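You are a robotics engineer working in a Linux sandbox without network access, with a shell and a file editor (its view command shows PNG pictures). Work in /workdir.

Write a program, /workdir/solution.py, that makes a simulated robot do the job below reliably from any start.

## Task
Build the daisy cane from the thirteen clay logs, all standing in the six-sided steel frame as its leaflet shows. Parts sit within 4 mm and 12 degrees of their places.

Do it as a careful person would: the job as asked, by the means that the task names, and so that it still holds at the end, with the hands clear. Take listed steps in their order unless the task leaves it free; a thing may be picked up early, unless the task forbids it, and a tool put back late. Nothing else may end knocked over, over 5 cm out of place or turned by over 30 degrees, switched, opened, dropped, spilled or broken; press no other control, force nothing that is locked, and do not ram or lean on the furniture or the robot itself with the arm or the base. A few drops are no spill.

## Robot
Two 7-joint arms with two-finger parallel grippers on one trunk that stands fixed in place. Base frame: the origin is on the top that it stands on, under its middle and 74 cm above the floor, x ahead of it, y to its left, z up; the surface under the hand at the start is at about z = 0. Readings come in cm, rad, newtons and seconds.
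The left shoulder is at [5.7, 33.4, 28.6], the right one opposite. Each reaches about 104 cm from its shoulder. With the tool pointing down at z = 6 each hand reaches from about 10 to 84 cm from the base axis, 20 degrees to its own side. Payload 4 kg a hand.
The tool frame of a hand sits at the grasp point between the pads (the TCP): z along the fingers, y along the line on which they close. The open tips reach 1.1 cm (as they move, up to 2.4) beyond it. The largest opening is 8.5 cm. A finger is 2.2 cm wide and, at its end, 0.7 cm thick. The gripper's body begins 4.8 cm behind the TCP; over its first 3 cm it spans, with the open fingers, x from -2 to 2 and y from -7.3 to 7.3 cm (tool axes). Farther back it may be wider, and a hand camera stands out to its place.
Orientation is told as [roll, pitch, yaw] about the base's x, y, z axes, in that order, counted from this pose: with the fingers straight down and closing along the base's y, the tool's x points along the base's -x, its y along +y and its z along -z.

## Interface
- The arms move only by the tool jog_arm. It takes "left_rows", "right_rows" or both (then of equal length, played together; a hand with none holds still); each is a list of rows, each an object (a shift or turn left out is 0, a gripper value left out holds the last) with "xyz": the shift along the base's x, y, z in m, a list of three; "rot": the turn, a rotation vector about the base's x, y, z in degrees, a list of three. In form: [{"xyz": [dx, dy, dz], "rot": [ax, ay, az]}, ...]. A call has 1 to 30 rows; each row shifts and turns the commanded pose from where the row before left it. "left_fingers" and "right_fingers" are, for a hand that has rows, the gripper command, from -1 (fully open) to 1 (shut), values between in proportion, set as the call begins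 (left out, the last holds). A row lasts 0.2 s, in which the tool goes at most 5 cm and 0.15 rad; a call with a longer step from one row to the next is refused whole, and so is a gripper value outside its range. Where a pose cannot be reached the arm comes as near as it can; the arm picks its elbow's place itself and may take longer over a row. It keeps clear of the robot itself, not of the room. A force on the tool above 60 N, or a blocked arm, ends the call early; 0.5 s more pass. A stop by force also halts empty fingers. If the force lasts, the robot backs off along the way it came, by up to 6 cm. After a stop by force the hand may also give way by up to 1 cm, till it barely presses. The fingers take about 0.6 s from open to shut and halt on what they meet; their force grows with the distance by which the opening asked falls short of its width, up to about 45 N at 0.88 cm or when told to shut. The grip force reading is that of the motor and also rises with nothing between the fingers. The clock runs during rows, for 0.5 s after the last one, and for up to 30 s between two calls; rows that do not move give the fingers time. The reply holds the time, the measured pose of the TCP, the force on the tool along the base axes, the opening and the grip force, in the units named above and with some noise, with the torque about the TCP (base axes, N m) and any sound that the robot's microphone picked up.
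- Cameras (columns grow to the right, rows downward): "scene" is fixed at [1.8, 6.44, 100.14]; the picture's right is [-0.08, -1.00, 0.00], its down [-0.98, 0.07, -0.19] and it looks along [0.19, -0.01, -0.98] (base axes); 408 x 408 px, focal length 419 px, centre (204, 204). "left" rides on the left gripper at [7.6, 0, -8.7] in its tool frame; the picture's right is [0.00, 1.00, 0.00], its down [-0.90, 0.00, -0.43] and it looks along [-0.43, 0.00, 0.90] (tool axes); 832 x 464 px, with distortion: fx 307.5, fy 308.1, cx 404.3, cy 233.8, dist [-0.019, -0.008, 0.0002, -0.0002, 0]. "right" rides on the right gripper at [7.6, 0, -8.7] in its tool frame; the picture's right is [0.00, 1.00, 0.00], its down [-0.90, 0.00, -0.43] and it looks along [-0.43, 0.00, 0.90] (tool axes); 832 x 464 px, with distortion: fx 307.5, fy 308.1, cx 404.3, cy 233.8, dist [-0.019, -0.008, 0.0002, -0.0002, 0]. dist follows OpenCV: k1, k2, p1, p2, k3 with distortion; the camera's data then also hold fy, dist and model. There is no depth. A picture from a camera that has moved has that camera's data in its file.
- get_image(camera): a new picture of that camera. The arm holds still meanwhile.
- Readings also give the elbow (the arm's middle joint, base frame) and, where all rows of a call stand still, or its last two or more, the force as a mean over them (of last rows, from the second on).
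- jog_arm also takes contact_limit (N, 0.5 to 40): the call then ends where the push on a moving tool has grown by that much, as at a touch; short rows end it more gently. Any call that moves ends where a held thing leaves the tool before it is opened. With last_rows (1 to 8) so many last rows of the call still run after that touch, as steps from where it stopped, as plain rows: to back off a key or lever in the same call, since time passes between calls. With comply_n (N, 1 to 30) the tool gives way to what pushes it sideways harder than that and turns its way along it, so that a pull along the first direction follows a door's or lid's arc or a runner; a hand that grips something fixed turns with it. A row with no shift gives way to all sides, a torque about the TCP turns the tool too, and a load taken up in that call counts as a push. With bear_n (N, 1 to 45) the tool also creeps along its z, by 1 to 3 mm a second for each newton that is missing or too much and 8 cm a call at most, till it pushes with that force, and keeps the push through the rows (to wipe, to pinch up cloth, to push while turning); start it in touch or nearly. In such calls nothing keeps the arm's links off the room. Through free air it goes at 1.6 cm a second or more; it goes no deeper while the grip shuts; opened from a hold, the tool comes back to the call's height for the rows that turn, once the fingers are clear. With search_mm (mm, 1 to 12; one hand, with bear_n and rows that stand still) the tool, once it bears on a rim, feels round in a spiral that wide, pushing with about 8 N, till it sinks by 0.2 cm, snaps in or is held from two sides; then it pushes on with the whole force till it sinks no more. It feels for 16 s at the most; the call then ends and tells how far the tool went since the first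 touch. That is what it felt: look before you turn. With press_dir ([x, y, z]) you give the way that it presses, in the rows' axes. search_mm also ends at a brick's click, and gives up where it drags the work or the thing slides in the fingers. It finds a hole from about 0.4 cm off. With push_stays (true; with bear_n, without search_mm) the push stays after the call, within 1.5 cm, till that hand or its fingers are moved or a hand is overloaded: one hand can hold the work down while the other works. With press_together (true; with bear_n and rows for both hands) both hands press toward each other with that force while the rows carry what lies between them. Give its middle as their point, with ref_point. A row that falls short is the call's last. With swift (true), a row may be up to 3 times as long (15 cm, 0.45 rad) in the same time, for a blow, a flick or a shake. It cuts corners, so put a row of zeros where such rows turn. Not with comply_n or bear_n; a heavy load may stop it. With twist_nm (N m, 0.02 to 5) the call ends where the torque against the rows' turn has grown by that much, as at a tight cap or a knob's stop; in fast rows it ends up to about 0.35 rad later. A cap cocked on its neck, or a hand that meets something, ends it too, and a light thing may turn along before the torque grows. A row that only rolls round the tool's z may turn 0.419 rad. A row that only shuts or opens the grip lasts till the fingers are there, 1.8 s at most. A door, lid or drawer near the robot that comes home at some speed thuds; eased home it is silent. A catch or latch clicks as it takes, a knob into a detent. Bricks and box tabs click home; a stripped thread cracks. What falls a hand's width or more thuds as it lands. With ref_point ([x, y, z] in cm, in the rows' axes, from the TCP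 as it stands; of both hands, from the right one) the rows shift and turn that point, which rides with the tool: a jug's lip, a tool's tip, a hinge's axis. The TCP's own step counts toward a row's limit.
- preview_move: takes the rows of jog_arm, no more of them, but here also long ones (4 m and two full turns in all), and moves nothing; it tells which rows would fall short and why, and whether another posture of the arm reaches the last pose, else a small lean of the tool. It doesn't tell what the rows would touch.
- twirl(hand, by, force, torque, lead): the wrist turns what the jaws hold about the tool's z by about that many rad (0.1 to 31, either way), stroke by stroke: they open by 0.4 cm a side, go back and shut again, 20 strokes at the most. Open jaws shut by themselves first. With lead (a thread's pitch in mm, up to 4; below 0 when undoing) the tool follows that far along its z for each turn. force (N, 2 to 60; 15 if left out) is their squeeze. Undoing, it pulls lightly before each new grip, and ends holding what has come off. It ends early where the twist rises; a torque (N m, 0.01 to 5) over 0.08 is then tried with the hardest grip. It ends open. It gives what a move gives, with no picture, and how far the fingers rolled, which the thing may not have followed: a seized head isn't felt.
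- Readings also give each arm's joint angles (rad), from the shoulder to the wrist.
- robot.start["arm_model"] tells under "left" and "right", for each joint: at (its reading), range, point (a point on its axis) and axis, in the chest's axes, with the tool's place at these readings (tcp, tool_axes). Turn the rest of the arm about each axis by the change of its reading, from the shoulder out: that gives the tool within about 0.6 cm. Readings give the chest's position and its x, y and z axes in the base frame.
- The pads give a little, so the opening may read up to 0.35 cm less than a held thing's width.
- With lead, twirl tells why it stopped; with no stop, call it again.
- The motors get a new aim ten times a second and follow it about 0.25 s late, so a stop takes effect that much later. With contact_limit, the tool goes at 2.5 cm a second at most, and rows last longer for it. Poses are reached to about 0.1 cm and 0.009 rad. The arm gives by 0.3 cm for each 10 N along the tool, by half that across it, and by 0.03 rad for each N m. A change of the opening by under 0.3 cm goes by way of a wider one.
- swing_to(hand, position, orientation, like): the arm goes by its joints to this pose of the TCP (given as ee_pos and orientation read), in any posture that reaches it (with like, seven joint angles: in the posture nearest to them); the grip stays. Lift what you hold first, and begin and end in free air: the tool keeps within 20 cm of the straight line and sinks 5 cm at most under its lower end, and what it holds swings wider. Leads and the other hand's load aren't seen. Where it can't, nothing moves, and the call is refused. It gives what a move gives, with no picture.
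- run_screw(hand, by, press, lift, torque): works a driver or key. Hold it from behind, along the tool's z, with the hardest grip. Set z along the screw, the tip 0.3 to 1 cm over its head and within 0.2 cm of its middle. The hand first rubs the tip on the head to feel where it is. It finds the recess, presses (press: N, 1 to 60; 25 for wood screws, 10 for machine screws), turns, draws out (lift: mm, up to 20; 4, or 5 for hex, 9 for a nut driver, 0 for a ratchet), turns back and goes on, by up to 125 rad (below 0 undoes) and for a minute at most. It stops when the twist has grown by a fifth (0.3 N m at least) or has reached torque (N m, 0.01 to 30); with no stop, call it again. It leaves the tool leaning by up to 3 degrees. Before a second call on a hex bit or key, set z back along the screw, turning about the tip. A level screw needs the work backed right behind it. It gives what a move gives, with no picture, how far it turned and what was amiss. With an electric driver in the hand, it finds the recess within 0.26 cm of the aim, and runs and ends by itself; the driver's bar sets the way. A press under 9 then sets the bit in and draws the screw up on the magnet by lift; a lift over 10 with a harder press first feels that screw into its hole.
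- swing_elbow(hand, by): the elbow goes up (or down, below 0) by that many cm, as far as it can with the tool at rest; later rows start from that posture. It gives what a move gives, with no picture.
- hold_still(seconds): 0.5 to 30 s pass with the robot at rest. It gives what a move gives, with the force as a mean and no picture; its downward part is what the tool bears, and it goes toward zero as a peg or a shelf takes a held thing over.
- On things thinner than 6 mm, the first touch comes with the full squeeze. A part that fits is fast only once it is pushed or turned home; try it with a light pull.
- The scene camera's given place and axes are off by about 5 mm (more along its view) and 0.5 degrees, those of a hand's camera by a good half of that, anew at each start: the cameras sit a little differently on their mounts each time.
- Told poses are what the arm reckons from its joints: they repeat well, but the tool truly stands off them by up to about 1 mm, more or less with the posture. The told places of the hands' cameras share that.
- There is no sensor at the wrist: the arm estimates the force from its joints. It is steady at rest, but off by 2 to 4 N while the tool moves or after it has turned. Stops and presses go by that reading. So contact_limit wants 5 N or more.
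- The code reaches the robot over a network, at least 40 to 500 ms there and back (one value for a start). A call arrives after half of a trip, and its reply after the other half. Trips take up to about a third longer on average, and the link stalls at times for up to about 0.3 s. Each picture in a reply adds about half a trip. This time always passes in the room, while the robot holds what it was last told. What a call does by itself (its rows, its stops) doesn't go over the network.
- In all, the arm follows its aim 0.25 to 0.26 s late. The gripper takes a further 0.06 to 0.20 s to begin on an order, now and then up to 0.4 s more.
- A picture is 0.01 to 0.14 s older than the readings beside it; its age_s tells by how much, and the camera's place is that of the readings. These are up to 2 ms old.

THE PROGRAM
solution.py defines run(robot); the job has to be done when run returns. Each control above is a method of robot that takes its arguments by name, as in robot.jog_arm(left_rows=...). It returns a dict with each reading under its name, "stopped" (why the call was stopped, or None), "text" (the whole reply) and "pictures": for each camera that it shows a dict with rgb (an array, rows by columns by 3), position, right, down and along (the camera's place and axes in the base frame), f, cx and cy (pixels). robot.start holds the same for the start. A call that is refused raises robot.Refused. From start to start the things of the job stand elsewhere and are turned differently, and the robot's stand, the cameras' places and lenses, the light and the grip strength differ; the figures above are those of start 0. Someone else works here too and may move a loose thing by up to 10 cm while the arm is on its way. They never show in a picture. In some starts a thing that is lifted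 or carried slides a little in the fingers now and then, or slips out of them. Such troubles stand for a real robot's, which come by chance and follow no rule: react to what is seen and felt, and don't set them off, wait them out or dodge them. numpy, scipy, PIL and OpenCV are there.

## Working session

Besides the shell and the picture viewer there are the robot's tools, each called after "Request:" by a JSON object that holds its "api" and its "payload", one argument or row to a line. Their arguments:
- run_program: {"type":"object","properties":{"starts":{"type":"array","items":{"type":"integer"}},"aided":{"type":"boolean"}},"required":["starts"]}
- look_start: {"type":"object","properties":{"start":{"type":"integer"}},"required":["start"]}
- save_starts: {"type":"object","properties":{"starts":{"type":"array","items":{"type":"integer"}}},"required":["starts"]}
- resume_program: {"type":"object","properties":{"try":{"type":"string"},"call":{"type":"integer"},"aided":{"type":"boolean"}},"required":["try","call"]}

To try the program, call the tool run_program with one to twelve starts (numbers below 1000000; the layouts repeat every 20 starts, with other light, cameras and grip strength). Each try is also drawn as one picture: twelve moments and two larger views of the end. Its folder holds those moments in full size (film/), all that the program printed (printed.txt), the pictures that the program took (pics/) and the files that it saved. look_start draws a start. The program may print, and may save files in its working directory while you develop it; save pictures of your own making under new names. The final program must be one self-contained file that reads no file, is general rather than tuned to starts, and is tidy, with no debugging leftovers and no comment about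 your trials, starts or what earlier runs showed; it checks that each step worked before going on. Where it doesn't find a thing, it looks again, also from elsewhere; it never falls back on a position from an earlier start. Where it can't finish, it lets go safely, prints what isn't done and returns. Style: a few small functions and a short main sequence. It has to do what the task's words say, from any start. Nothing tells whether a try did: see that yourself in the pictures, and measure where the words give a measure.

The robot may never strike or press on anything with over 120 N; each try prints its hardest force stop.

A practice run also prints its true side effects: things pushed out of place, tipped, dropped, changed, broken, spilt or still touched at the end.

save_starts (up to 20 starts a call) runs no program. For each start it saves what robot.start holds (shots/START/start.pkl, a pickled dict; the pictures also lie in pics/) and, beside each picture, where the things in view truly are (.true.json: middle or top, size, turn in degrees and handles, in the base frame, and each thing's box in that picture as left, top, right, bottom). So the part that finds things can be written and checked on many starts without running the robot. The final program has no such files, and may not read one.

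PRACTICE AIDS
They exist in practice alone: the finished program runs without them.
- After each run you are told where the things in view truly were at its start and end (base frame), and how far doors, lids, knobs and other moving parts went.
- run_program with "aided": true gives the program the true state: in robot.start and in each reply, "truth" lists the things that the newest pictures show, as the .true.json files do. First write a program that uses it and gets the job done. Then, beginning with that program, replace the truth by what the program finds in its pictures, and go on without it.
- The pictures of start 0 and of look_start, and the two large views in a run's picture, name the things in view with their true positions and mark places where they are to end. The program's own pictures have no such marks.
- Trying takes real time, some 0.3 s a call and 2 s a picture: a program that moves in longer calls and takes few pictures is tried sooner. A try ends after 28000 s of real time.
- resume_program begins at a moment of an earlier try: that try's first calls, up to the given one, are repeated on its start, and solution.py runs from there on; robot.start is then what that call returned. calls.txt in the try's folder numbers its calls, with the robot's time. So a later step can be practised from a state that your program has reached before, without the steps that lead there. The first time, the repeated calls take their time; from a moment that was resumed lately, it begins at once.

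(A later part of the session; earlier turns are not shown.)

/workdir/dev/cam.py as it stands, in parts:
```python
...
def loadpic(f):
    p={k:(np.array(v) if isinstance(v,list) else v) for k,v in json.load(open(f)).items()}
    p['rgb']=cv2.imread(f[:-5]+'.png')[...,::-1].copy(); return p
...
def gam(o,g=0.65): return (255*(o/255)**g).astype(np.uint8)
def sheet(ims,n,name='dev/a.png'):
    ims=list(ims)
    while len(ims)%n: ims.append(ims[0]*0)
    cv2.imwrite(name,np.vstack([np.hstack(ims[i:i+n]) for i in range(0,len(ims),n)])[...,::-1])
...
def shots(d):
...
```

View /workdir/dev/a.png

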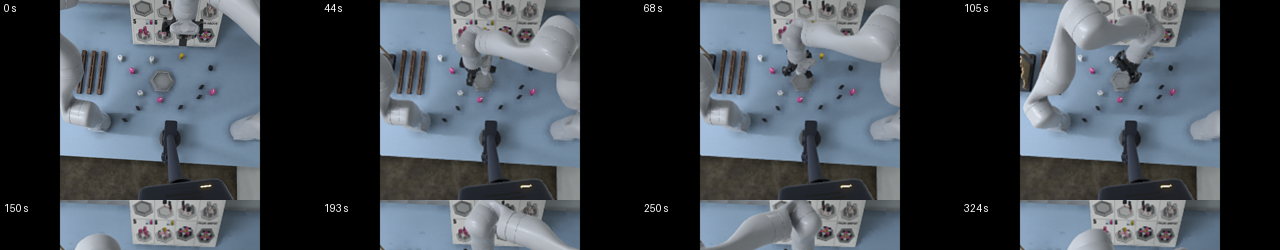

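```bash
cd /workdir && cat dev/p1.py
```

```text
"""Builds the daisy cane: thirteen clay logs, stood in the steel frame in the leaflet's order.

Lengths are in cm, angles in degrees and poses are 4 x 4 matrices. A log's frame lies in its
middle, with z along the log and x toward a petal's tip. A hand's frame lies in its TCP; unturned,
the fingers point down and close along y, and the camera is on the -x side.
"""
from collections import namedtuple
from itertools import product

import cv2
import numpy as np
from numpy.linalg import inv, norm
from scipy.spatial.transform import Rotation


# ---------------------------------------------------------------- geometry

def pose(x=0., y=0., z=0., yaw=0., pitch=0., roll=0.):
    matrix = np.eye(4)
    matrix[:3, :3] = Rotation.from_euler('xyz', [roll, pitch, yaw], degrees=True).as_matrix()
    matrix[:3, 3] = x, y, z
    return matrix


def carry(matrix, points):
    return np.asarray(points) @ matrix[:3, :3].T + matrix[:3, 3]


def heading(vector):
    return np.degrees(np.arctan2(vector[1], vector[0]))


def wrap(angle, period=360):
    return (angle + period / 2) % period - period / 2


def level(angles):
    """Level unit vectors."""
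    angles = np.radians(angles)
    return np.stack([np.cos(angles), np.sin(angles), 0 * angles], -1)


def rim(faces, z, bevel=0.1):
    """Points on the rounded top edge of a prism with faces (normal, distance, next corner's radius)."""
    points = []
    for (a, near, radius), (b, far, _) in zip(faces, faces[1:] + faces[:1]):
        corner = np.linalg.solve(level([a, b])[:, :2], [near - radius, far - radius])
        arc = level(a + np.linspace(0, (b - a) % 360, 5))
        points.append([[*corner, z - bevel * down] + (radius - bevel * inset) * arc
                       for down, inset in ((0, 1), (.3, .3), (1, 0))])
    return np.hstack(points)


# ---------------------------------------------------------------- the parts and the leaflet

HALF = 1.8  # half a log's length
FLOOR = 0.9  # height of the frame's floor
PLATE = np.vstack(rim([(a, 5.38, 0.1) for a in range(0, 360, 60)], FLOOR, 0.07))
PETAL = [(0, 1.38, .4), (60, 1.01, .3), (120, 1.14, .38), (180, 1.38, .38), (240, 1.14, .3), (300, 1.01, .4)]
RHOMB = [(a, 0.725, 0.19) for a in (30, 150, 210, 330)]
ROUND = [(a, 0.905, 0.905) for a in range(0, 360, 60)]
VEIN = np.array([(x, y, HALF) for x, y in ((-1.19, .128), (-1.19, -.128), (-.29, .187), (-.29, -.187), (.575, 0))])


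class Kind:
    def __init__(self, name, faces, period, bevel=0.1):
        self.name, self.faces, self.period = name, faces, period
        rings = rim(faces, HALF, bevel)
        self.top, self.body = rings[1], np.vstack([*rings, *rings * [1, 1, -1]])
        self.marks = [(VEIN, -1)] if faces is PETAL else []


BLACK, WHITE, PINK, YELLOW = KINDS = Kind('black', RHOMB, 180), Kind('white', PETAL, 360), Kind('pink', PETAL, 360), Kind('yellow', ROUND, 10, 0.15)


# ---------------------------------------------------------------- seeing

class View:
    """A hand camera's picture. tint[name] runs from -1 to 1 and is positive on that colour."""

    def __init__(self, picture, mount):
        self.lens = picture
        self.told = np.vstack([np.column_stack([picture[k] for k in ('right', 'down', 'along', 'position')]), [0, 0, 0, 1]])
        self.pose = self.told @ mount
        rgb = cv2.GaussianBlur(picture['rgb'].astype(np.float32), (0, 0), 0.8) + 2
        lit = rgb[rgb[..., 1] > 0.7 * rgb.mean()]
        blue = lit[:, 2] / lit[:, 0]
        self.rgb = rgb / np.median(lit[blue > 0.93 * np.percentile(blue, 85)], 0)  # the table is 1
        (r, g, b), light = cv2.split(self.rgb), self.rgb.mean(2)
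        warm = (r - b) / (r + b)
        pink = np.minimum(((r + b) / 2 - g) / light / 0.32, warm / 0.1) - 1
        yellow = (g - b) / light / 0.5 - 1
        white = np.minimum(warm / 0.06 - 1, -3 * np.maximum(pink, yellow))
        tints = dict(black=(0.36 + np.clip(2.5 * warm, 0, 0.2) - light) / 0.25, white=white, pink=pink, yellow=yellow)
        self.tint = {name: np.clip(tint, -1, 1) for name, tint in tints.items()}

    def pixels(self, points, nudge=np.eye(4)):
        ahead = carry(inv(self.pose @ nudge), points)
        q = ahead[..., :2] / ahead[..., 2:]
        r = (q * q).sum(-1, keepdims=True)
        k1, k2, p1, p2, k3 = self.lens['dist']
        q = q * (1 + k1 * r + k2 * r ** 2 + k3 * r ** 3 + 2 * q @ [[p2], [p1]]) + r * [p2, p1]
        return q * [self.lens['f'], self.lens['fy']] + [self.lens['cx'] - .5, self.lens['cy'] - .5]

    def points(self, pixels, z):
        """Where the rays through these pixels meet the height z."""
        lens = self.lens
        matrix = np.array([[lens['f'], 0, lens['cx'] - .5], [0, lens['fy'], lens['cy'] - .5], [0, 0, 1]])
        q = cv2.undistortPoints(np.reshape(pixels, (-1, 1, 2)).astype(float), matrix, np.array(lens['dist']))
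        rays = np.insert(q[:, 0], 2, 1, axis=1) @ self.pose[:3, :3].T
        return self.pose[:3, 3] + rays * (z - self.pose[2, 3]) / rays[:, 2:]

    def blank(self, points):
        """Takes a convex thing out of the tints."""
        for tint in self.tint.values():
            cv2.fillConvexPoly(tint, cv2.convexHull(np.int32(self.pixels(points) + .5)), -1)

    def patches(self, name, least=1.3, most=25.):
        """Outlines, in pixels, of the patches of a colour and a size (cm2) that lie on the table."""
        table = cv2.dilate(np.uint8(np.max(list(self.tint.values()), 0) < 0), np.ones((7, 7)))
        mask = cv2.morphologyEx(np.uint8(self.tint[name] > 0), cv2.MORPH_OPEN, np.ones((3, 3)))
        for rim in cv2.findContours(mask, cv2.RETR_LIST, cv2.CHAIN_APPROX_NONE)[0]:
            area = cv2.contourArea(np.float32(self.points(rim, HALF)[:, :2]), oriented=True)
            inside = cv2.mean(self.tint[name], cv2.fillPoly(0 * mask, [rim], 1))[0]
            if least < area < most and inside > 0.15 and table[rim[:, 0, 1], rim[:, 0, 0]].mean() > 0.4:
                yield rim[:, 0]


def outline(pixels):
    """Weights that mix the pixels into even samples of their convex outline, and its normals."""
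    hull = cv2.convexHull(np.float32(pixels), returnPoints=False)[:, 0]
    hull = np.append(hull, hull[0])
    sides = np.diff(pixels[hull], axis=0)
    lengths = norm(sides, axis=1) + 1e-9
    run = np.interp(np.arange(0, lengths.sum() - 1, 2), np.cumsum([0, *lengths]), range(len(hull)))
    side, share, corners = run.astype(int), run[:, None] % 1, np.eye(len(pixels))[hull]
    normals = sides[:, ::-1] * [1, -1] / lengths[:, None]
    return corners[side] * (1 - share) + corners[side + 1] * share, normals[side]


def edges(view, tint, samples, normals, reach):
    """How much like an edge each quarter pixel along each normal is; best where the tint falls."""
    along = np.arange(-reach - 1, reach + 1.1, .25)
    grid = np.float32(samples[:, None] + along[:, None] * normals[:, None])
    rgb, tint = (cv2.remap(image, grid, None, cv2.INTER_CUBIC, borderValue=(np.nan,) * 3) for image in (view.rgb, tint))
    step, fall = np.nan_to_num(norm(rgb[:, :-8] - rgb[:, 8:], axis=2)), np.nan_to_num(tint[:, :-8] - tint[:, 8:])
    peak = np.pad((step[:, 1:-1] > step[:, :-2]) & (step[:, 1:-1] >= step[:, 2:]), ((0, 0), (1, 1)))
    strength = peak * np.clip(step / 0.08 - 0.3, 0, 1) * np.clip(0.6 + 2 * fall, 0.3, 1)
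    bell = np.exp(-0.5 * (along / (0.6 + reach / 20)) ** 2)
    return np.minimum(cv2.filter2D(strength, -1, bell[None], borderType=cv2.BORDER_CONSTANT), 1)


def maximise(score, size, spread):
    """Differential evolution, begun with a cloud round zero."""
    random = np.random.default_rng(0)
    cloud = random.normal(size=(3000, size)) * np.linspace(0, 1.5 * spread, 3000)[:, None]
    for _ in range(4 * size):
        best = cloud[np.argsort(-score(cloud))[:40]]
        a, b, c = random.choice(best, (3, 200))
        cloud = np.vstack([best, a + 0.6 * (b - c)])
    return best[0]


def fit(views, name, shapes, start, slack, reaches):
    """Moves convex shapes from the pose start until their outlines lie on the views' edges.

    slack is how far each of a pose's six numbers may be off; six more do the same for the camera's
    mount. Gives the pose, the change of the mount and the share of the outlines that was seen.
    """
    parts = list(product(views, shapes))
    scale = np.diag(np.pad(slack, (0, 12 - len(slack))))[:, np.flatnonzero(slack)]

    def project(x):
        placed, nudge = start @ pose(*scale[:6] @ x), pose(*scale[6:] @ x)
        return [view.pixels(carry(placed, points), nudge) for view, (points, _) in parts]

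    def seen(steps):
        shift = np.clip(steps @ slopes, -reach, reach)
        return profiles[np.arange(len(profiles)), np.int32(4 * (shift + reach) + .5)].mean(-1)

    x = np.zeros(scale.shape[1])
    for reach in reaches:
        profiles, slopes = [], []
        for (view, (_, sign)), pixels, *moved in zip(parts, project(x), *map(project, x + np.eye(len(x)) / 1e3)):
            mix, normals = outline(pixels)
            profiles.append(edges(view, sign * view.tint[name], mix @ pixels, normals, reach))
            slopes.append(1e3 * (mix @ (moved - pixels) * normals).sum(2))
        profiles, slopes = np.vstack(profiles), np.hstack(slopes)
        step = maximise(lambda steps: seen(steps) - PRIOR * ((x + steps) ** 2).sum(1) / len(profiles), len(x), reach / reaches[0])
        x = x + step
    return start @ pose(*scale[:6] @ x), pose(*scale[6:] @ x), seen(step)

PRIOR=1.

def resting_poses(kind, spot):
    """The ways in which a log can stand or lie at a spot of the table."""
    standing = [pose(*spot[:2], HALF, yaw) for yaw in range(0, kind.period, 10)]
    return standing + [pose(*spot[:2], height, yaw, 90) @ pose(yaw=-normal)
                       for yaw in range(0, 180, 10) for normal, height, _ in kind.faces]


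def match(view, kind, log, reach=20):
    """Slides a log's picture to where it covers most of its colour; gives that score and pose."""
    middle = view.pixels(log[:3, 3])
    stamp = np.zeros((101, 101), np.float32)
    for points, sign in [(kind.body, 1)] + kind.marks * int(log[2, 2] > 0.9):
        corners = np.int32(16 * (view.pixels(carry(log, points)) - middle + 50))
        cv2.fillConvexPoly(stamp, cv2.convexHull(corners), max(sign, 0), shift=4)
    area = cv2.getRectSubPix(view.tint[kind.name], (101 + 2 * reach,) * 2, tuple(middle))
    _, score, _, corner = cv2.minMaxLoc(cv2.matchTemplate(area, stamp, cv2.TM_CCORR))
    return score, pose(*view.points(middle + corner - reach, log[2, 3])[0] - log[:3, 3]) @ log


def fit_log(views, kind, log, slack, reaches, axes=np.eye(4)):
    start = pose(*(log - axes)[:3, 3]) @ axes
    shapes = [(carry(inv(start) @ log, points), sign) for points, sign in [(kind.body, 1)] + kind.marks * int(log[2, 2] > 0.9)]
    end, _, seen = fit(views, kind.name, shapes, start, slack, reaches)
    return end @ inv(start) @ log, seen
```

```bash
cd /workdir && cat dev/aided3.py && cat dev/wrap.py
```

```text
import numpy as np
from scipy.spatial.transform import Rotation
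inv=np.linalg.inv; norm=np.linalg.norm
def pose(xyz=(0,0,0), yaw=0., pitch=0., roll=0.):
    T=np.eye(4); T[:3,:3]=Rotation.from_euler('xyz',[roll,pitch,yaw],degrees=True).as_matrix(); T[:3,3]=xyz; return T
def up(z): return pose((0,0,z))
def carry(T,P): return np.asarray(P)@T[:3,:3].T+T[:3,3]
def heading(v): return np.degrees(np.arctan2(v[1],v[0]))
def wrap(a,p=360): return (a+p/2)%p-p/2
class Arm:
    def __init__(s,robot,side):
        s.robot,s.side,s.sign=robot,side,1 if side=='left' else -1
        s.reply=robot.start; s.aim=s.pose(); s.shoulder=np.array([6,33*s.sign,28.6])
    def read(s,k): return np.array(s.reply[f'{s.side}_{k}'])
    def pose(s): return pose(s.read('ee_pos'),*np.degrees(s.read('orientation'))[::-1])
    def posture(s,goal):
        w=carry(goal,[0,0,31])-s.shoulder
        j4=np.arccos(np.clip((w@w-42.1**2-31.4**2)/(2*42.1*31.4),-1,1))
        j2=np.arctan2(norm(w[:2]),w[2])-np.arctan2(31.4*np.sin(j4),42.1+31.4*np.cos(j4))
        roll=np.clip(np.radians(wrap(180+s.sign*(heading(w)-heading(goal[:,0])))),-2.9,2.9)
        return np.array([-s.sign*np.radians(heading(w)),j2,0,j4,0,np.pi-j2-j4,roll])
    def done(s,reply,goal):
        s.reply=reply; ok=not reply['stopped'] and norm((s.pose()-goal)[:3,3])<0.5
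        s.aim=goal if ok else s.pose()
        if not ok: say('short',(s.pose()-goal)[:3,3].round(2))
        return ok
    def swing(s,goal):
        try: return s.done(s.robot.swing_to(hand=s.side,position=goal[:3,3].tolist(),orientation=Rotation.from_matrix(goal[:3,:3]).as_euler('xyz').tolist(),like=s.posture(goal).tolist()),goal)
        except s.robot.Refused: return False
    def jog(s,goal=None,step=3.,width=None,**kw):
        goal=s.aim if goal is None else goal
        d=(goal-s.aim)[:3,3]; w=Rotation.from_matrix((goal@inv(s.aim))[:3,:3]).as_rotvec(degrees=True)
        n=int(min(28,max(norm(d)/step,norm(w)/8)))+1
        kw[s.side+'_rows']=[{'xyz':(d/n/100).tolist(),'rot':(w/n).tolist()}]*n+[{}]
        if width is not None: kw[s.side+'_fingers']=1-width/4.25
        return s.done(s.robot.jog_arm(**kw),goal)
    def settle(s,goal):
        ok=s.jog(goal)
        for i in range(3):
            e=(goal-s.pose())[:3,3]
            if not ok or norm(e[:2])<0.035: break
            ok=s.jog(pose(0.8*e)@s.aim)
        return ok
    def look(s,tag):
        global TAG
        TAG=tag; s.jog(); s.robot.get_image(camera=s.side)
def hover(p,z,yaw,tilt=25): return pose([*p[:2],z],yaw,tilt)@pose([7.6,0,-8.7])
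def near(kind,p):
    c=[t for t in _Spy.truth if kind in t['name']]
    return min(c,key=lambda t:norm(np.array(t['centre'])-p)) if c else None
def show(tag,a,kind):
    t=near(kind,carry(a.pose(),[0,0,-3.4]))
    if t: say('   ',tag,a.reply['time_s'],'rel',carry(inv(a.pose()),t['centre']).round(2),round(wrap(t['yaw']-heading(a.pose()[:,0]))),'tilt',t['tilt'],'w',a.read('grip_width'),a.read('gripper_force'))
    else: say('   ',tag,None)
KIND={'black':(1.48,(60,120,240,300),1.0,pose([-.5,0,4.3]),pose([0,0,.03])),
      'white':(2.78,(90,270),0.8,pose([-.1,0,4.3],0,4),pose([.1,0,.1],0,4)),
      'pink':(2.16,(30,150,210,330),0.6,up(4.3),up(.72)),
      'yellow':(1.8,range(0,360,30),0.6,up(4.3),up(.72))}
def run(robot):
    arms=[Arm(robot,'right'),Arm(robot,'left')]
    def park(a): a.swing(pose([52,33*a.sign,42],180))
    for a in arms: a.jog(pose([min(a.aim[0,3],45),a.aim[1,3],40]))
    for a in sorted(arms,key=lambda a:-abs(a.aim[1,3])): park(a)
    logs=[]
    for a in arms:
        a.swing(hover([36,10*a.sign],50,0,22)); a.look('survey')
        logs+=[t for t in _Spy.truth if 'log' in t['name'] and all(norm(np.subtract(t['centre'],q['centre']))>1 for q in logs)]
        F=np.array([*near('frame',[30,0,0])['centre'][:2],0]) if near('frame',[30,0,0]) else np.array([*near('post',[30,0,0])['centre'][:2],0])-[9,46.3,0]
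        b=heading(F-a.shoulder)
        for y,t,d in ((20,0,4),(100,0,0),(180,-20,-1),(260,0,0),(340,0,4)):
            a.swing(pose(F,b+y)@pose([d,0,10],0,t)); a.look('cal')
        a.jog(up(8)@a.aim)
        if a is arms[0]: park(a)
    cur=a
    plan=[('black',d,3.555) for d in (30,-30,-90,-150,150,90)]+[('white',d,2.41) for d in (60,-60,180)]+[('pink',d,2.41) for d in (0,120,-120)]+[('yellow',0,0)]
    res=[]
    for i,(kind,deg,rad) in enumerate(plan):
        w,gs,depth,entry,release=KIND[kind]
        c=[t for t in logs if kind in t['name']]
        if not c: res.append('none'); continue
        t=min(c,key=lambda t:norm(t['centre']-F)); logs.remove(t); p=np.array(t['centre'])
        a=min(arms,key=lambda a:abs(norm((p-a.shoulder)[:2])-47)-(10 if a is cur else 0))
        if cur is not a: park(cur); a.swing(pose(F+[0,0,25],180))
        cur=a; S=pose(F,deg)@pose([rad,0,2.7])
        for k in range(3):
            a.swing(hover(p,24,heading(F-p))); a.look(f'{i}_look')
            t=near(kind,p); p=np.array(t['centre']); L=pose(p,t['yaw'])
            def cost(g):
                H=L@pose(yaw=g); o=np.array([q['centre'] for q in logs]+[[99,99,0]])
                f=carry(H,[[x,y*(w/2+1.1),0] for x in(-1,0,1) for y in(-1,1)])
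                return -np.cos(np.radians(t['yaw']+g-heading(p-F)))+3*max(0,1.5-norm(f[:,None]-o,axis=2).min())
            g=min(gs,key=cost); G=pose([0,0,4.2-depth],g)
            if kind=='pink': G=G@pose([0,0.065*np.sign(np.sin(np.radians(g))),0])
            say('*',i,kind,a.side,p,g)
            ok=a.swing(up(8)@L@G)
            if not ok: break
            a.jog(up(2)@L@G,width=w+1.0); a.settle(a.aim); a.look(f'{i}_pre')
            t2=near(kind,p)
            if t2 and norm(t2['centre']-p)<0.3: break
            say('MOVED',p,t2 and t2['centre']); a.jog(up(7)@a.aim); a.jog(width=8.5)
        if not ok: res.append('refused'); continue
        a.jog(up(-2)@a.aim,step=.7); a.jog(width=w-.5); a.look(f'{i}_grip'); show('grip',a,kind)
        a.jog(up(7.5)@a.aim,step=2); show('lift',a,kind)
        turns={'black':(0,180),'yellow':range(0,360,30)}.get(kind,(0,))
        G=min((pose(yaw=y)@G for y in turns),key=lambda G:abs(a.posture(S@G)[6]-a.posture(a.aim)[6]))
        a.swing(up(2.5)@S@entry@G); show('swung',a,kind)
        a.settle(S@entry@G); a.look(f'{i}_over'); show('over',a,kind)
        if a.read('gripper_force')<5: say('LOST'); res.append('lost'); a.jog(up(4)@a.aim,width=8.5); continue
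        ok=a.jog(pose((S@(release-entry)@G)[:3,3])@a.aim,step=.3,contact_limit=6); show('down',a,kind)
        if not ok:
            a.look(f'{i}_stuck')
            for dx,dy in ((.1,0),(0,.1),(-.1,0),(0,-.1)):
                if (a.pose()-S@release@G)[2,3]<0.25: break
                a.jog(up(.3)@a.aim); H=S@pose([dx,dy,0])@release@G; a.jog(up((a.aim-H)[2,3])@H); a.jog(H,step=.3,contact_limit=6); show('down',a,kind)
        a.jog(width=w+.5); a.jog(up(3)@a.aim,step=1); a.jog(up(2)@a.aim,width=8.5)
        H=pose(F,heading(a.aim[:,0]))
        a.jog(H@pose([3.6,-3,9.5])); a.look(f'{i}_insa'); a.jog(H@pose([3.6,3,9.5])); a.look(f'{i}_insb')
        t=near(kind,S[:3,3]); e=carry(inv(S),t['centre'])
        say('   END',kind,e.round(2),round(wrap(t['yaw']-deg,180)),t['tilt'])
        res.append('ok' if norm(e)<0.3 else 'bad')
        a.jog(up(5)@a.aim)
    for kind,deg,rad in plan:
        S=pose(F,deg)@pose([rad,0,2.7]); t=near(kind,S[:3,3])
        if t: say('FINAL',kind,carry(inv(S),t['centre']).round(2),round(wrap(t['yaw']-deg,180)),t['tilt'])
    park(cur); print(' '.join(res))


# ---- dev wrapper ----
import json as _json, sys as _sys, time as _time
_LOG = open('log.txt', 'w'); _CALLS = open('calls.jsonl', 'w')
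def say(*a): print(f'[{_Spy.n}]', *a, file=_LOG, flush=True)
class _Spy:
    n = 0; truth = None
    def __init__(s, robot):
        s._r = robot; s.Refused = robot.Refused; s.start = robot.start; _Spy.truth = robot.start.get('truth')
    def __getattr__(s, name):
        def call(**kw):
            f = _sys._getframe(1); stack = []
            while f and f.f_code.co_name != 'run': stack.append(f.f_code.co_name); f = f.f_back
            try: r = getattr(s._r, name)(**kw)
            except s.Refused as e:
                say('REFUSED', name, stack, {k: np.round(v, 2).tolist() for k, v in kw.items() if k in ('position', 'orientation')}, str(e)[:150]); raise
            _Spy.n += 1; _Spy.truth = r.get('truth')
            side = kw.get('hand') or kw.get('camera') or ('left' if 'left_rows' in kw else 'right')
            rec = dict(n=_Spy.n, call=name, side=side, stack=stack, tag=globals().get('TAG'), t=r.get('time_s'), stopped=r.get('stopped'), heard=r.get('heard'), truth=r.get('truth'),
                       state={k[len(side) + 1:]: v for k, v in r.items() if k.startswith(side + '_')})
            print(_json.dumps(rec, default=lambda o: np.asarray(o).tolist()), file=_CALLS, flush=True)
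            if r.get('stopped') or r.get('heard'): say('STOP', name, stack, (r.get("stopped") or "")[:60], r.get("heard"), rec['state'].get('ee_pos'))
            return r
        return call
_run = run
def run(robot):
    _run(_Spy(robot)); say('cpu', round(_time.process_time()))
```

```bash
cd /workdir && cat dev/cam.py && cat dev/fake.py && for f in t1 t3 t5 t6 t7; do echo "#### $f"; cat dev/$f.py; done; ls dev runs
```

```text
import pickle,cv2,numpy as np
def project(p,X):
    d=np.asarray(X,float)-p['position']
    z=d@p['along']; x=d@p['right']/z; y=d@p['down']/z
    if 'dist' in p:
        k1,k2,p1,p2,k3=p['dist']; r=x*x+y*y; g=1+k1*r+k2*r*r+k3*r**3
        x,y=x*g+2*p1*x*y+p2*(r+2*x*x), y*g+p1*(r+2*y*y)+2*p2*x*y
    return np.stack([p['cx']+p['f']*x,p['cy']+p.get('fy',p['f'])*y],-1)
def ortho(p,c,ex,ey,half,res,off=0.5):
    t=(np.arange(int(2*half*res))+.5)/res-half
    X=np.asarray(c)+t[None,:,None]*np.asarray(ex)+t[:,None,None]*np.asarray(ey)
    uv=project(p,X).astype(np.float32)-off
    return cv2.remap(p['rgb'],uv[...,0],uv[...,1],cv2.INTER_CUBIC)
def grid(im,half,res,step=0.5):
    im=im.copy()
    for a in np.arange(-int(half/step),int(half/step)+1)*step:
        for b in np.arange(-int(half/step),int(half/step)+1)*step:
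            cv2.circle(im,(int((a+half)*res),int((b+half)*res)),2 if a==0 or b==0 else 1,(0,255,0),-1)
    return im
import json,glob,os
def loadpic(f):
    p={k:(np.array(v) if isinstance(v,list) else v) for k,v in json.load(open(f)).items()}
    p['rgb']=cv2.imread(f[:-5]+'.png')[...,::-1].copy(); return p
def runpics(d):
    TR=json.load(open(d+'/truth.json'))
    fs=sorted([f for f in glob.glob(d+'/pics/*.json') if 'true' not in f and '/000_' not in f],key=lambda f:int(os.path.basename(f).split('_')[0]))
    assert len(fs)==len(TR),(len(fs),len(TR))
    return {n:dict(t,file=f) for (n,t),f in zip(TR.items(),fs)}
def gam(o,g=0.65): return (255*(o/255)**g).astype(np.uint8)
def sheet(ims,n,name='dev/a.png'):
    ims=list(ims)
    while len(ims)%n: ims.append(ims[0]*0)
    cv2.imwrite(name,np.vstack([np.hstack(ims[i:i+n]) for i in range(0,len(ims),n)])[...,::-1])
def calls(d): return [json.loads(l) for l in open(d+'/calls.jsonl')]
def shots(d):
    C=calls(d); st={}; out=[]
    fs=sorted([f for f in glob.glob(d+'/pics/*.json') if 'true' not in f and '/000_' not in f],key=lambda f:int(os.path.basename(f).split('_')[0]))
    for c in C:
        if c['state']: st[c['side']]=c['state']
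        if c['call']=='get_image': out.append(dict(c,state=st.get(c['side']),run=d))
    if len(fs)!=len(out): print('count differs',d,len(fs),len(out))
    return [dict(c,file=f) for c,f in zip(out,fs)]
"kinematics-free stand-in to catch typos"
import pickle,numpy as np,runpy,os
from scipy.spatial.transform import Rotation as R
class Fake:
    class Refused(Exception): pass
    def __init__(s):
        s.start=pickle.load(open('/workdir/shots/4/start.pkl','rb'))
        import json
        s.start['truth']=json.load(open('/workdir/runs/006_start4/truth.json'))['survey_right']['truth']
        s.s=dict(s.start,stopped=None)
    def jog_arm(s,**kw):
        for side in('left','right'):
            for r in kw.get(side+'_rows',[]):
                s.s[side+'_ee_pos']=list(np.add(s.s[side+'_ee_pos'],100*np.array(r.get('xyz',[0,0,0]))))
                s.s[side+'_orientation']=list((R.from_rotvec(r.get('rot',[0,0,0]),degrees=True)*R.from_euler('xyz',s.s[side+'_orientation'])).as_euler('xyz'))
            s.s[side+'_gripper_force']=12
        return dict(s.s)
    def swing_to(s,hand,position,orientation,like):
        s.s[hand+'_ee_pos']=position; s.s[hand+'_orientation']=orientation; return dict(s.s)
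    def get_image(s,camera): return dict(pictures=s.s['pictures'],truth=s.s['truth'])
os.chdir('/tmp'); runpy.run_path('/workdir/solution.py')['run'](Fake())
#### t1
import sys; sys.path.insert(0,'dev')
from cam import *
from p1 import *
np.set_printoptions(precision=2,suppress=True,linewidth=170)
FR={0:(33,5),1:(28,5),2:(33,10),3:(33,0),4:(33,0),5:(28,15),6:(28,5),7:(33,0),8:(33,5),9:(33,0),10:(33,-5),11:(28,0),12:(28,0),13:(28,5),14:(33,-15),15:(33,10),16:(33,-5),17:(28,0),18:(33,10),19:(33,5)}
CAL={}
for d in sorted(glob.glob('runs/011_*')):
    S=shots(d); F=np.array([*FR[int(d.split('start')[1])%20],0])
    for side in('right','left'):
        s=[s for s in S if s['tag']=='survey' and s['side']==side][0]; v=View(loadpic(s['file']),np.eye(4)); msg=''
        for k in KINDS:
            P=[v.points(r.mean(0),HALF)[0] for r in v.patches(k.name)]; T=[np.array(t['centre']) for t in s['truth'] if k.name in t['name']]
            for p in P:
                if min([norm(p-t) for t in T]+[9])>1.2: msg+=f' extra {k.name}{p[:2].round()}'
            for t in T:
                if min([norm(p-t) for p in P]+[9])>1.2: msg+=f' MISS {k.name}{t[:2]}'
        fr=[v.points(r,FLOOR).mean(0) for r in v.patches('white',80,135)]
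        V=[View(loadpic(s['file']),np.eye(4)) for s in S if s['tag']=='cal' and s['side']==side]
        f,m,seen=fit(V+[v],'white',[(PLATE,1)],pose(*fr[0][:2]),[1,1,.003,3,0,0,.3,.3,.3,.3,.3,.3],(30,12,4,3))
        print(d[-7:],side,len(fr),f[:3,3]-F,round(heading(f[:,0]),2),m[:3,3],Rotation.from_matrix(m[:3,:3]).as_rotvec(degrees=True),round(seen,2),msg)
        CAL[d,side]=f,m,F
pickle.dump(CAL,open('dev/cal.pkl','wb'))
#### t3
import sys; sys.path.insert(0,'dev')
from cam import *
from p1 import *
np.set_printoptions(precision=2,suppress=True,linewidth=170)
CAL=pickle.load(open('dev/cal.pkl','rb'))
KI=[BLACK]*6+[WHITE]*3+[PINK]*3+[YELLOW]
R={}
def add(k,v,s): R.setdefault(k,[]).append((v,s['run'][-7:]+' '+s['tag']))
for (d,side),(f,m,F) in CAL.items():
    S=[s for s in shots(d) if s['side']==side]
    for s in S:
        tag=s['tag'].split('_')[-1]
        if tag=='survey':
            v=View(loadpic(s['file']),m); A=[];B=[]
            for t in s['truth']:
                k=[k for k in KINDS if k.name in t['name']]
                if k:
                    L,seen=fit_log([v],k[0],pose(*t['centre'],t['yaw']),[.5,.5,0,1],(6,3,2,1.5))
                    if seen>.6: A.append(t['centre']);B.append(L[:3,3])
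            A=np.array(A);B=np.array(B); add('scale',[100*(np.sum((A-A.mean(0))*(B-B.mean(0)))/np.sum((A-A.mean(0))**2)-1),m[2,3]],s)
        if tag not in('look','pre','over','grip'): continue
        k=KI[int(s['tag'].split('_')[0])]; v=View(loadpic(s['file']),m); H=pose(*s['state']['ee_pos'],*np.degrees(s['state']['orientation'])[::-1])
        p=v.told[:3,3] if tag=='look' else H[:3,3]
        t=[t for t in s['truth'] if k.name in t['name'] and norm((t['centre']-p)[:2])<.6]
        if not t: continue
        t=t[0]; T=pose(*t['centre'],t['yaw'])
        if tag=='look':
            sc,L=max((match(v,k,l) for l in resting_poses(k,p+np.random.uniform(-.7,.7,3))),key=lambda a:a[0])
            L,seen=fit_log([v],k,L,[.3,.3,0,10],(4,3,2,1.5))
            add(tag+k.name,[*(L-T)[:2,3],wrap(heading(L[:,0])-t['yaw'],k.period),seen,sc],s)
        if tag=='pre':
            L,seen=fit_log([v],k,pose(*np.random.uniform(-.2,.2,2))@T,[.3,.3,0,5],(8,4,2,1.5))
            add(tag+k.name,[*(inv(H)@(L-T))[:2,3],wrap(heading(L[:,0])-t['yaw'],k.period),seen],s); G=inv(pose(z=-2)@H)@T
        if tag in('over','grip'):
            L,seen=fit_log([v],k,H@G,[.1,.1,.1,2,2,.5],(12,8,4,3,2,1.5),H)
            e=inv(H)@L
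            add(tag+k.name,[*(inv(H)@(L-T))[:3,3],np.degrees(np.arccos(L[2,2]))-t['tilt'],np.degrees(e[0,2]),seen],s)
for k in sorted(R):
    v=np.array([a for a,_ in R[k]]); print(k,len(v),'med',np.median(v,0),'sd',v.std(0),'min',v.min(0),'max',v.max(0))
    if 'over' in k:
        for a,n in R[k]:
            if abs(a[4])>2 or abs(a[2])>.2: print('     ',n,np.array(a))
print(np.array([a for a,_ in R['scale']]).T)
#### t5
import sys; sys.path.insert(0,'dev')
from cam import *
from p1 import *
np.set_printoptions(precision=2,suppress=True,linewidth=170)
CAL=pickle.load(open('dev/cal.pkl','rb'))
KI=[BLACK]*6+[WHITE]*3+[PINK]*3+[YELLOW]
R=[]
for (d,side),(f,m,F) in CAL.items():
    S=[s for s in shots(d) if s['side']==side]
    for s in S:
        tag=s['tag'].split('_')[-1]
        if tag not in('grip','over'): continue
        k=KI[int(s['tag'].split('_')[0])]; H=pose(*s['state']['ee_pos'],*np.degrees(s['state']['orientation'])[::-1]); p=H[:3,3]
        t=[t for t in s['truth'] if k.name in t['name'] and norm((t['centre']-p)[:2])<.6]
        if not t: continue
        t=t[0]; T=pose(*t['centre'],t['yaw'])
        if tag=='grip': G=pose(0,0,{BLACK:-3.2,WHITE:-3.4}.get(k,-3.6),round(heading((inv(H)@T)[:,0])/30)*30); continue
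        pic=loadpic(s['file']); v=View(pic,m); w=s['state']['grip_width']
        st=H@pose(0,0,-2); rel=pose(z=2)@G; gain=0
        end,_,seen=fit([v],k.name,[(carry(rel,q),sg) for q,sg in [(k.body,1),(k.top,0)]+k.marks],st,[.1,.04,.3,1,5,.5],(24,8,3))
        L=end@rel
        e=inv(H)@L
        im=cv2.resize(gam(pic['rgb'][200:330,364:444],.5),None,fx=3.5,fy=3.5,interpolation=cv2.INTER_CUBIC); px=v.pixels(carry(L,k.body))
        for q in (outline(px)[0]@px)[::2]: cv2.circle(im,tuple(((q-[364,200]+.5)*3.5-.5).round().astype(int)),1,(255,0,0),-1)
        R.append((np.array([*(inv(H)@(L-T))[:3,3],np.degrees(np.arccos(L[2,2]))-t['tilt'],np.degrees(e[0,2]),seen,gain,KINDS.index(k)]),t['tilt']-4*(k is WHITE),d[-7:]+s['tag'],im))
v=np.array([r[0] for r in R]); 
for i in range(4): u=v[v[:,-1]==i,:-1]; print(np.median(u,0),u.std(0),u.min(0),u.max(0))
R.sort(key=lambda r:-r[1]-abs(r[0][3]))
for r in R[:6]: print(r[:3])
sheet([r[3] for r in R[:6]],6)
#### t6
import sys; sys.path.insert(0,'dev')
from cam import *
from p1 import *
np.set_printoptions(precision=2,suppress=True,linewidth=170)
CAL=pickle.load(open('dev/cal.pkl','rb'))
plan=[(BLACK,d,3.555) for d in (30,-30,-90,-150,150,90)]+[(WHITE,d,2.41) for d in (60,-60,180)]+[(PINK,d,2.41) for d in (0,120,-120)]+[(YELLOW,0,0)]
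def work(item):
    (d,side),(f,m,F)=item; R=[]
    S=[s for s in shots(d) if s['side']==side]
    for a,b in list(zip(S,S[1:])):
        if not a['tag'].endswith('insa'): continue
        V=[View(loadpic(s['file']),m) for s in(a,b)]; n=int(a['tag'].split('_')[0])
        for k,deg,r in plan[:n+3]:
            st=f@pose(yaw=deg)@pose(r,0,2.7)
            t=[t for t in b['truth'] if k.name in t['name'] and norm(t['centre']-st[:3,3])<1]
            sh=[(k.top,1)]+k.marks
            L,_,seen=fit(V,k.name,sh,st,[.3,.3,.1,10],(20,5,3))
            cov=[np.mean([sg*cv2.remap(v.tint[k.name],np.float32(v.pixels(carry(L,.7*q+.3*q.mean(0))))[None],None,1).mean() for v in V]) for q,sg in sh]
            e=norm(L[:2,3]-(t[0]['centre']+f[:3,3]-F)[:2]) if t else 0
            R.append((k.name,bool(t),[seen,cov[0],cov[-1],L[2,3]-2.7,e,norm((L-st)[:2,3])],d[-7:]+a['tag'],deg))
    return R
import multiprocessing as mp
R=sum(mp.Pool(2).map(work,list(CAL.items())),[])
for k in KINDS:
    for pres in(True,False):
        v=np.array([r[2] for r in R if r[:2]==(k.name,pres)]); print(k.name,pres,len(v)); print(np.percentile(v,[0,2,50,98,100],axis=0).T.round(2).tolist())
for r in R:
    if r[1] and r[2][4]>.2: print(r[3:],np.array(r[2]))
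#### t7
import sys; sys.path.insert(0,'dev')
from cam import *
from p1 import *
np.set_printoptions(precision=2,suppress=True,linewidth=170)
CAL=pickle.load(open('dev/cal.pkl','rb'))
def work(item):
    (d,side),(f,m,F)=item; R=[]
    s=[s for s in shots(d) if s['side']==side][0]; v=View(loadpic(s['file']),m)
    table = cv2.dilate(np.uint8(np.max(list(v.tint.values()), 0) < 0), np.ones((7, 7)))
    for k in KINDS:
        T=[np.array(t['centre']) for t in s['truth'] if k.name in t['name']]
        for r in v.patches(k.name):
            p=v.points(r,HALF).mean(0); ok=min([norm(p-t) for t in T]+[9])<1.2
            (_,sz,_)=cv2.minAreaRect(np.float32(v.points(r,HALF)[:,:2]))
            R.append((k.name,ok,[table[r[:,1],r[:,0]].mean(),min(sz),max(sz),cv2.contourArea(r)/cv2.contourArea(cv2.convexHull(r)),cv2.contourArea(np.float32(v.points(r,HALF)[:,:2]))],p[:2].round()))
    return R
R=sum(map(work,list(CAL.items())),[])
for k in KINDS:
    v=np.array([r[2] for r in R if r[:2]==(k.name,True)]); print(k.name,len(v),v.min(0),v.max(0))
for r in R:
    if not r[1] and r[2][0]>.55: print(r[0],np.array(r[2]),r[3])
print(sum(not r[1] for r in R))
im=cv2.imread('runs/011_start13/film.png'); print(im.shape); cv2.imwrite('dev/a.png',im[:im.shape[0]//4])
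dev:
a.png
aided1.py
aided2.py
aided3.py
b.png
base.py
c.png
cal.pkl
cam.py
fake.py
head2.py
mounts.pkl
over.py
p1.py
scenes.png
t.py
t1.py
t2.py
t3.py
t4.py
t5.py
t6.py
t7.py
true.pkl
v.py
vis0.py
wrap.py

runs:
002_start1
003_start0
004_start0
005_start0
005_start1
005_start2
005_start3
005_start4
005_start5
006_start0
006_start4
007_start4
007_start7
008_start4
008_start7
009_start10
009_start11
009_start12
009_start13
009_start15
009_start16
009_start17
009_start18
009_start8
009_start9
010_start8
011_start10
011_start11
011_start12
011_start13
011_start16
011_start17
011_start8
011_start9
```

View /workdir/start0/pics/000_scene.png

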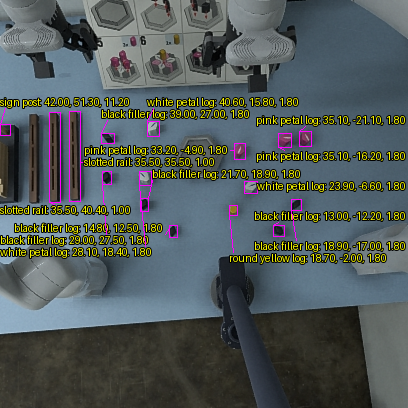

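```bash
cd /workdir && OMP_NUM_THREADS=1 python3 -c "
import sys; sys.path.insert(0,'dev')
from cam import *
S=shots('runs/011_start16')
ims=[]
for tag in ('survey','3_look','3_pre','9_over','12_insa'):
    for s in S:
        if s['tag']==tag: ims.append(gam(loadpic(s['file'])['rgb']))
sheet(ims[:6],2)
print([t for t in S[0]['truth'] if 'log' not in t['name']])
print(S[0]['truth'][3])
import pickle
s=pickle.load(open('shots/0/start.pkl','rb')); print(s.keys()); print(s['arm_model']['left'])
"; ls runs/011_start16; head -c 1500 runs/011_start16/log.txt
```

```text
[{'name': 'sign post', 'centre': [42.0, 41.3, 11.2], 'size': [1.2, 1.2, 21.2], 'yaw': -90.0, 'tilt': 0, 'foot_top_z': [0.6, 21.8]}, {'name': 'sign post', 'centre': [42.0, 45.7, 11.2], 'size': [1.2, 1.2, 21.2], 'yaw': -90.0, 'tilt': 0, 'foot_top_z': [0.6, 21.8]}, {'name': 'cane leaflet', 'centre': [61.6, -7.8, 13.3], 'size': [42.0, 19.3, 26.5], 'yaw': -91.0, 'tilt': 0, 'foot_top_z': [0.0, 26.5]}]
{'name': 'black filler log', 'centre': [41.0, -36.2, 1.8], 'size': [1.6, 2.6, 3.6], 'yaw': -90.0, 'tilt': 0, 'foot_top_z': [0.0, 3.6]}
dict_keys(['stopped', 'text', 'time_s', 'left_ee_pos', 'left_orientation', 'left_contact_force', 'left_torque', 'left_grip_width', 'left_gripper_force', 'left_joint angles', 'left_elbow', 'right_ee_pos', 'right_orientation', 'right_contact_force', 'right_torque', 'right_grip_width', 'right_gripper_force', 'right_joint angles', 'right_elbow', 'chest position', 'chest axes', 'pictures', 'arm_model'])
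{'at': [-0.68504, 0.477, -1.15087, 1.64934, 0.4489, 1.31039, 2.5974], 'range': [[-3.05433, 3.05433], [-2.19911, 2.19911], [-3.05433, 3.05433], [0.03491, 2.53073], [-3.05433, 3.05433], [-2.04204, 2.04204], [-3.05433, 3.05433]], 'point': [[6.0, 33.0, -12.83], [5.66, 33.42, 0.0], [12.74, 40.02, 18.69], [19.98, 45.6, 37.65], [37.0, 34.67, 32.57], [45.75, 29.36, 29.86], [45.76, 29.34, 13.11]], 'axis': [[0.0, 0.0, -1.0], [-0.6327, 0.7744, 0.0], [0.3556, 0.2905, 0.8884], [0.3703, 0.8289, -0.4193], [0.8276, -0.4993, -0.2564], [0.5167, 0.8562, 0.0002], [0.0011, -0.0004, -1.0]], 'slides': [False, False, False, False, False, False, False], 'tcp': [45.78, 29.34, -1.09], 'tool_axes': [[-1.0, -0.0012, -0.0011], [-0.0012, 1.0, -0.0004], [0.0011, -0.0004, -1.0]]}
calls.jsonl
calls.txt
film
film.png
log.txt
pics
printed.txt
solution.py
[48] * 0 black right [28.4  9.6  1.8] 60
[57]     grip 179.6 rel [ 0.01 -0.12 -3.2 ] -64 tilt 0 w 1.47 15.2
[58]     lift 182.1 rel [-0.06 -0.07 -3.19] -64 tilt 0 w 1.47 15.3
[59]     swung 184.5 rel [-0.   -0.03 -3.22] -64 tilt 0 w 1.47 15.4
[62]     over 187.1 rel [-0.03 -0.   -3.22] -64 tilt 0 w 1.47 15.2
[63]     down 192.0 rel [-0.09 -0.05 -3.17] -63 tilt 0 w 1.47 15.2
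[72]    END black [-0.02 -0.08  0.  ] -1 0
[76] * 1 black right [ 43.9 -18.    1.8] 60
[85]     grip 233.7 rel [ 0.03 -0.04 -3.22] -61 tilt 1 w 1.47 16.3
[86]     lift 236.2 rel [-0.04 -0.11 -3.18] -61 tilt 1 w 1.44 16.3
[87]     swung 238.9 rel [-0.04 -0.04 -3.24] -61 tilt 1 w 1.44 16.5
[90]     over 241.6 rel [-0.09 -0.07 -3.19] -61 tilt 1 w 1.44 16.7
[91]     down 246.4 rel [ 0.02 -0.06 -3.23] -61 tilt 0 w 1.44 16.2
[100]    END black [ 0.03 -0.01  0.  ] -1 0
[104] * 2 black right [44.9  7.9  1.8] 120
[113]     grip 290.2 rel [ 0.11 -0.09 -3.2 ] -120 tilt 1 w 1.47 15.9
[114]     lift 292.7 rel [ 0.02 -0.01 -3.16] -120 tilt 1 w 1.47 16.3
[115]     swung 295.6 rel [ 0.   -0.01 -3.15] -120 tilt 1 w 1.47 16.0
[121]     over 302.4 rel [ 0.02 -0.01 -3.24] -120 tilt 1 w 1.47 16.4
[122]     down 307.2 rel [ 0.02 -0.03 -3.24] -120 tilt 1 w 1.47 16.1
[131]    END black [-0.05  0.    0.  ] 0 0
[135] * 3 black right [35.  16.9  1.8] 240
[144]     grip 349.9 rel [-0.03  0.01 -3.22] 120 tilt 1 w 1.47 16.6
[145]     lift 352.5 rel [-0.   -0.02 -3.24] 120 tilt 1 w 1.47 16.0
[146]     swung 355.6 rel [ 0.   -0.02 -3.21]
```

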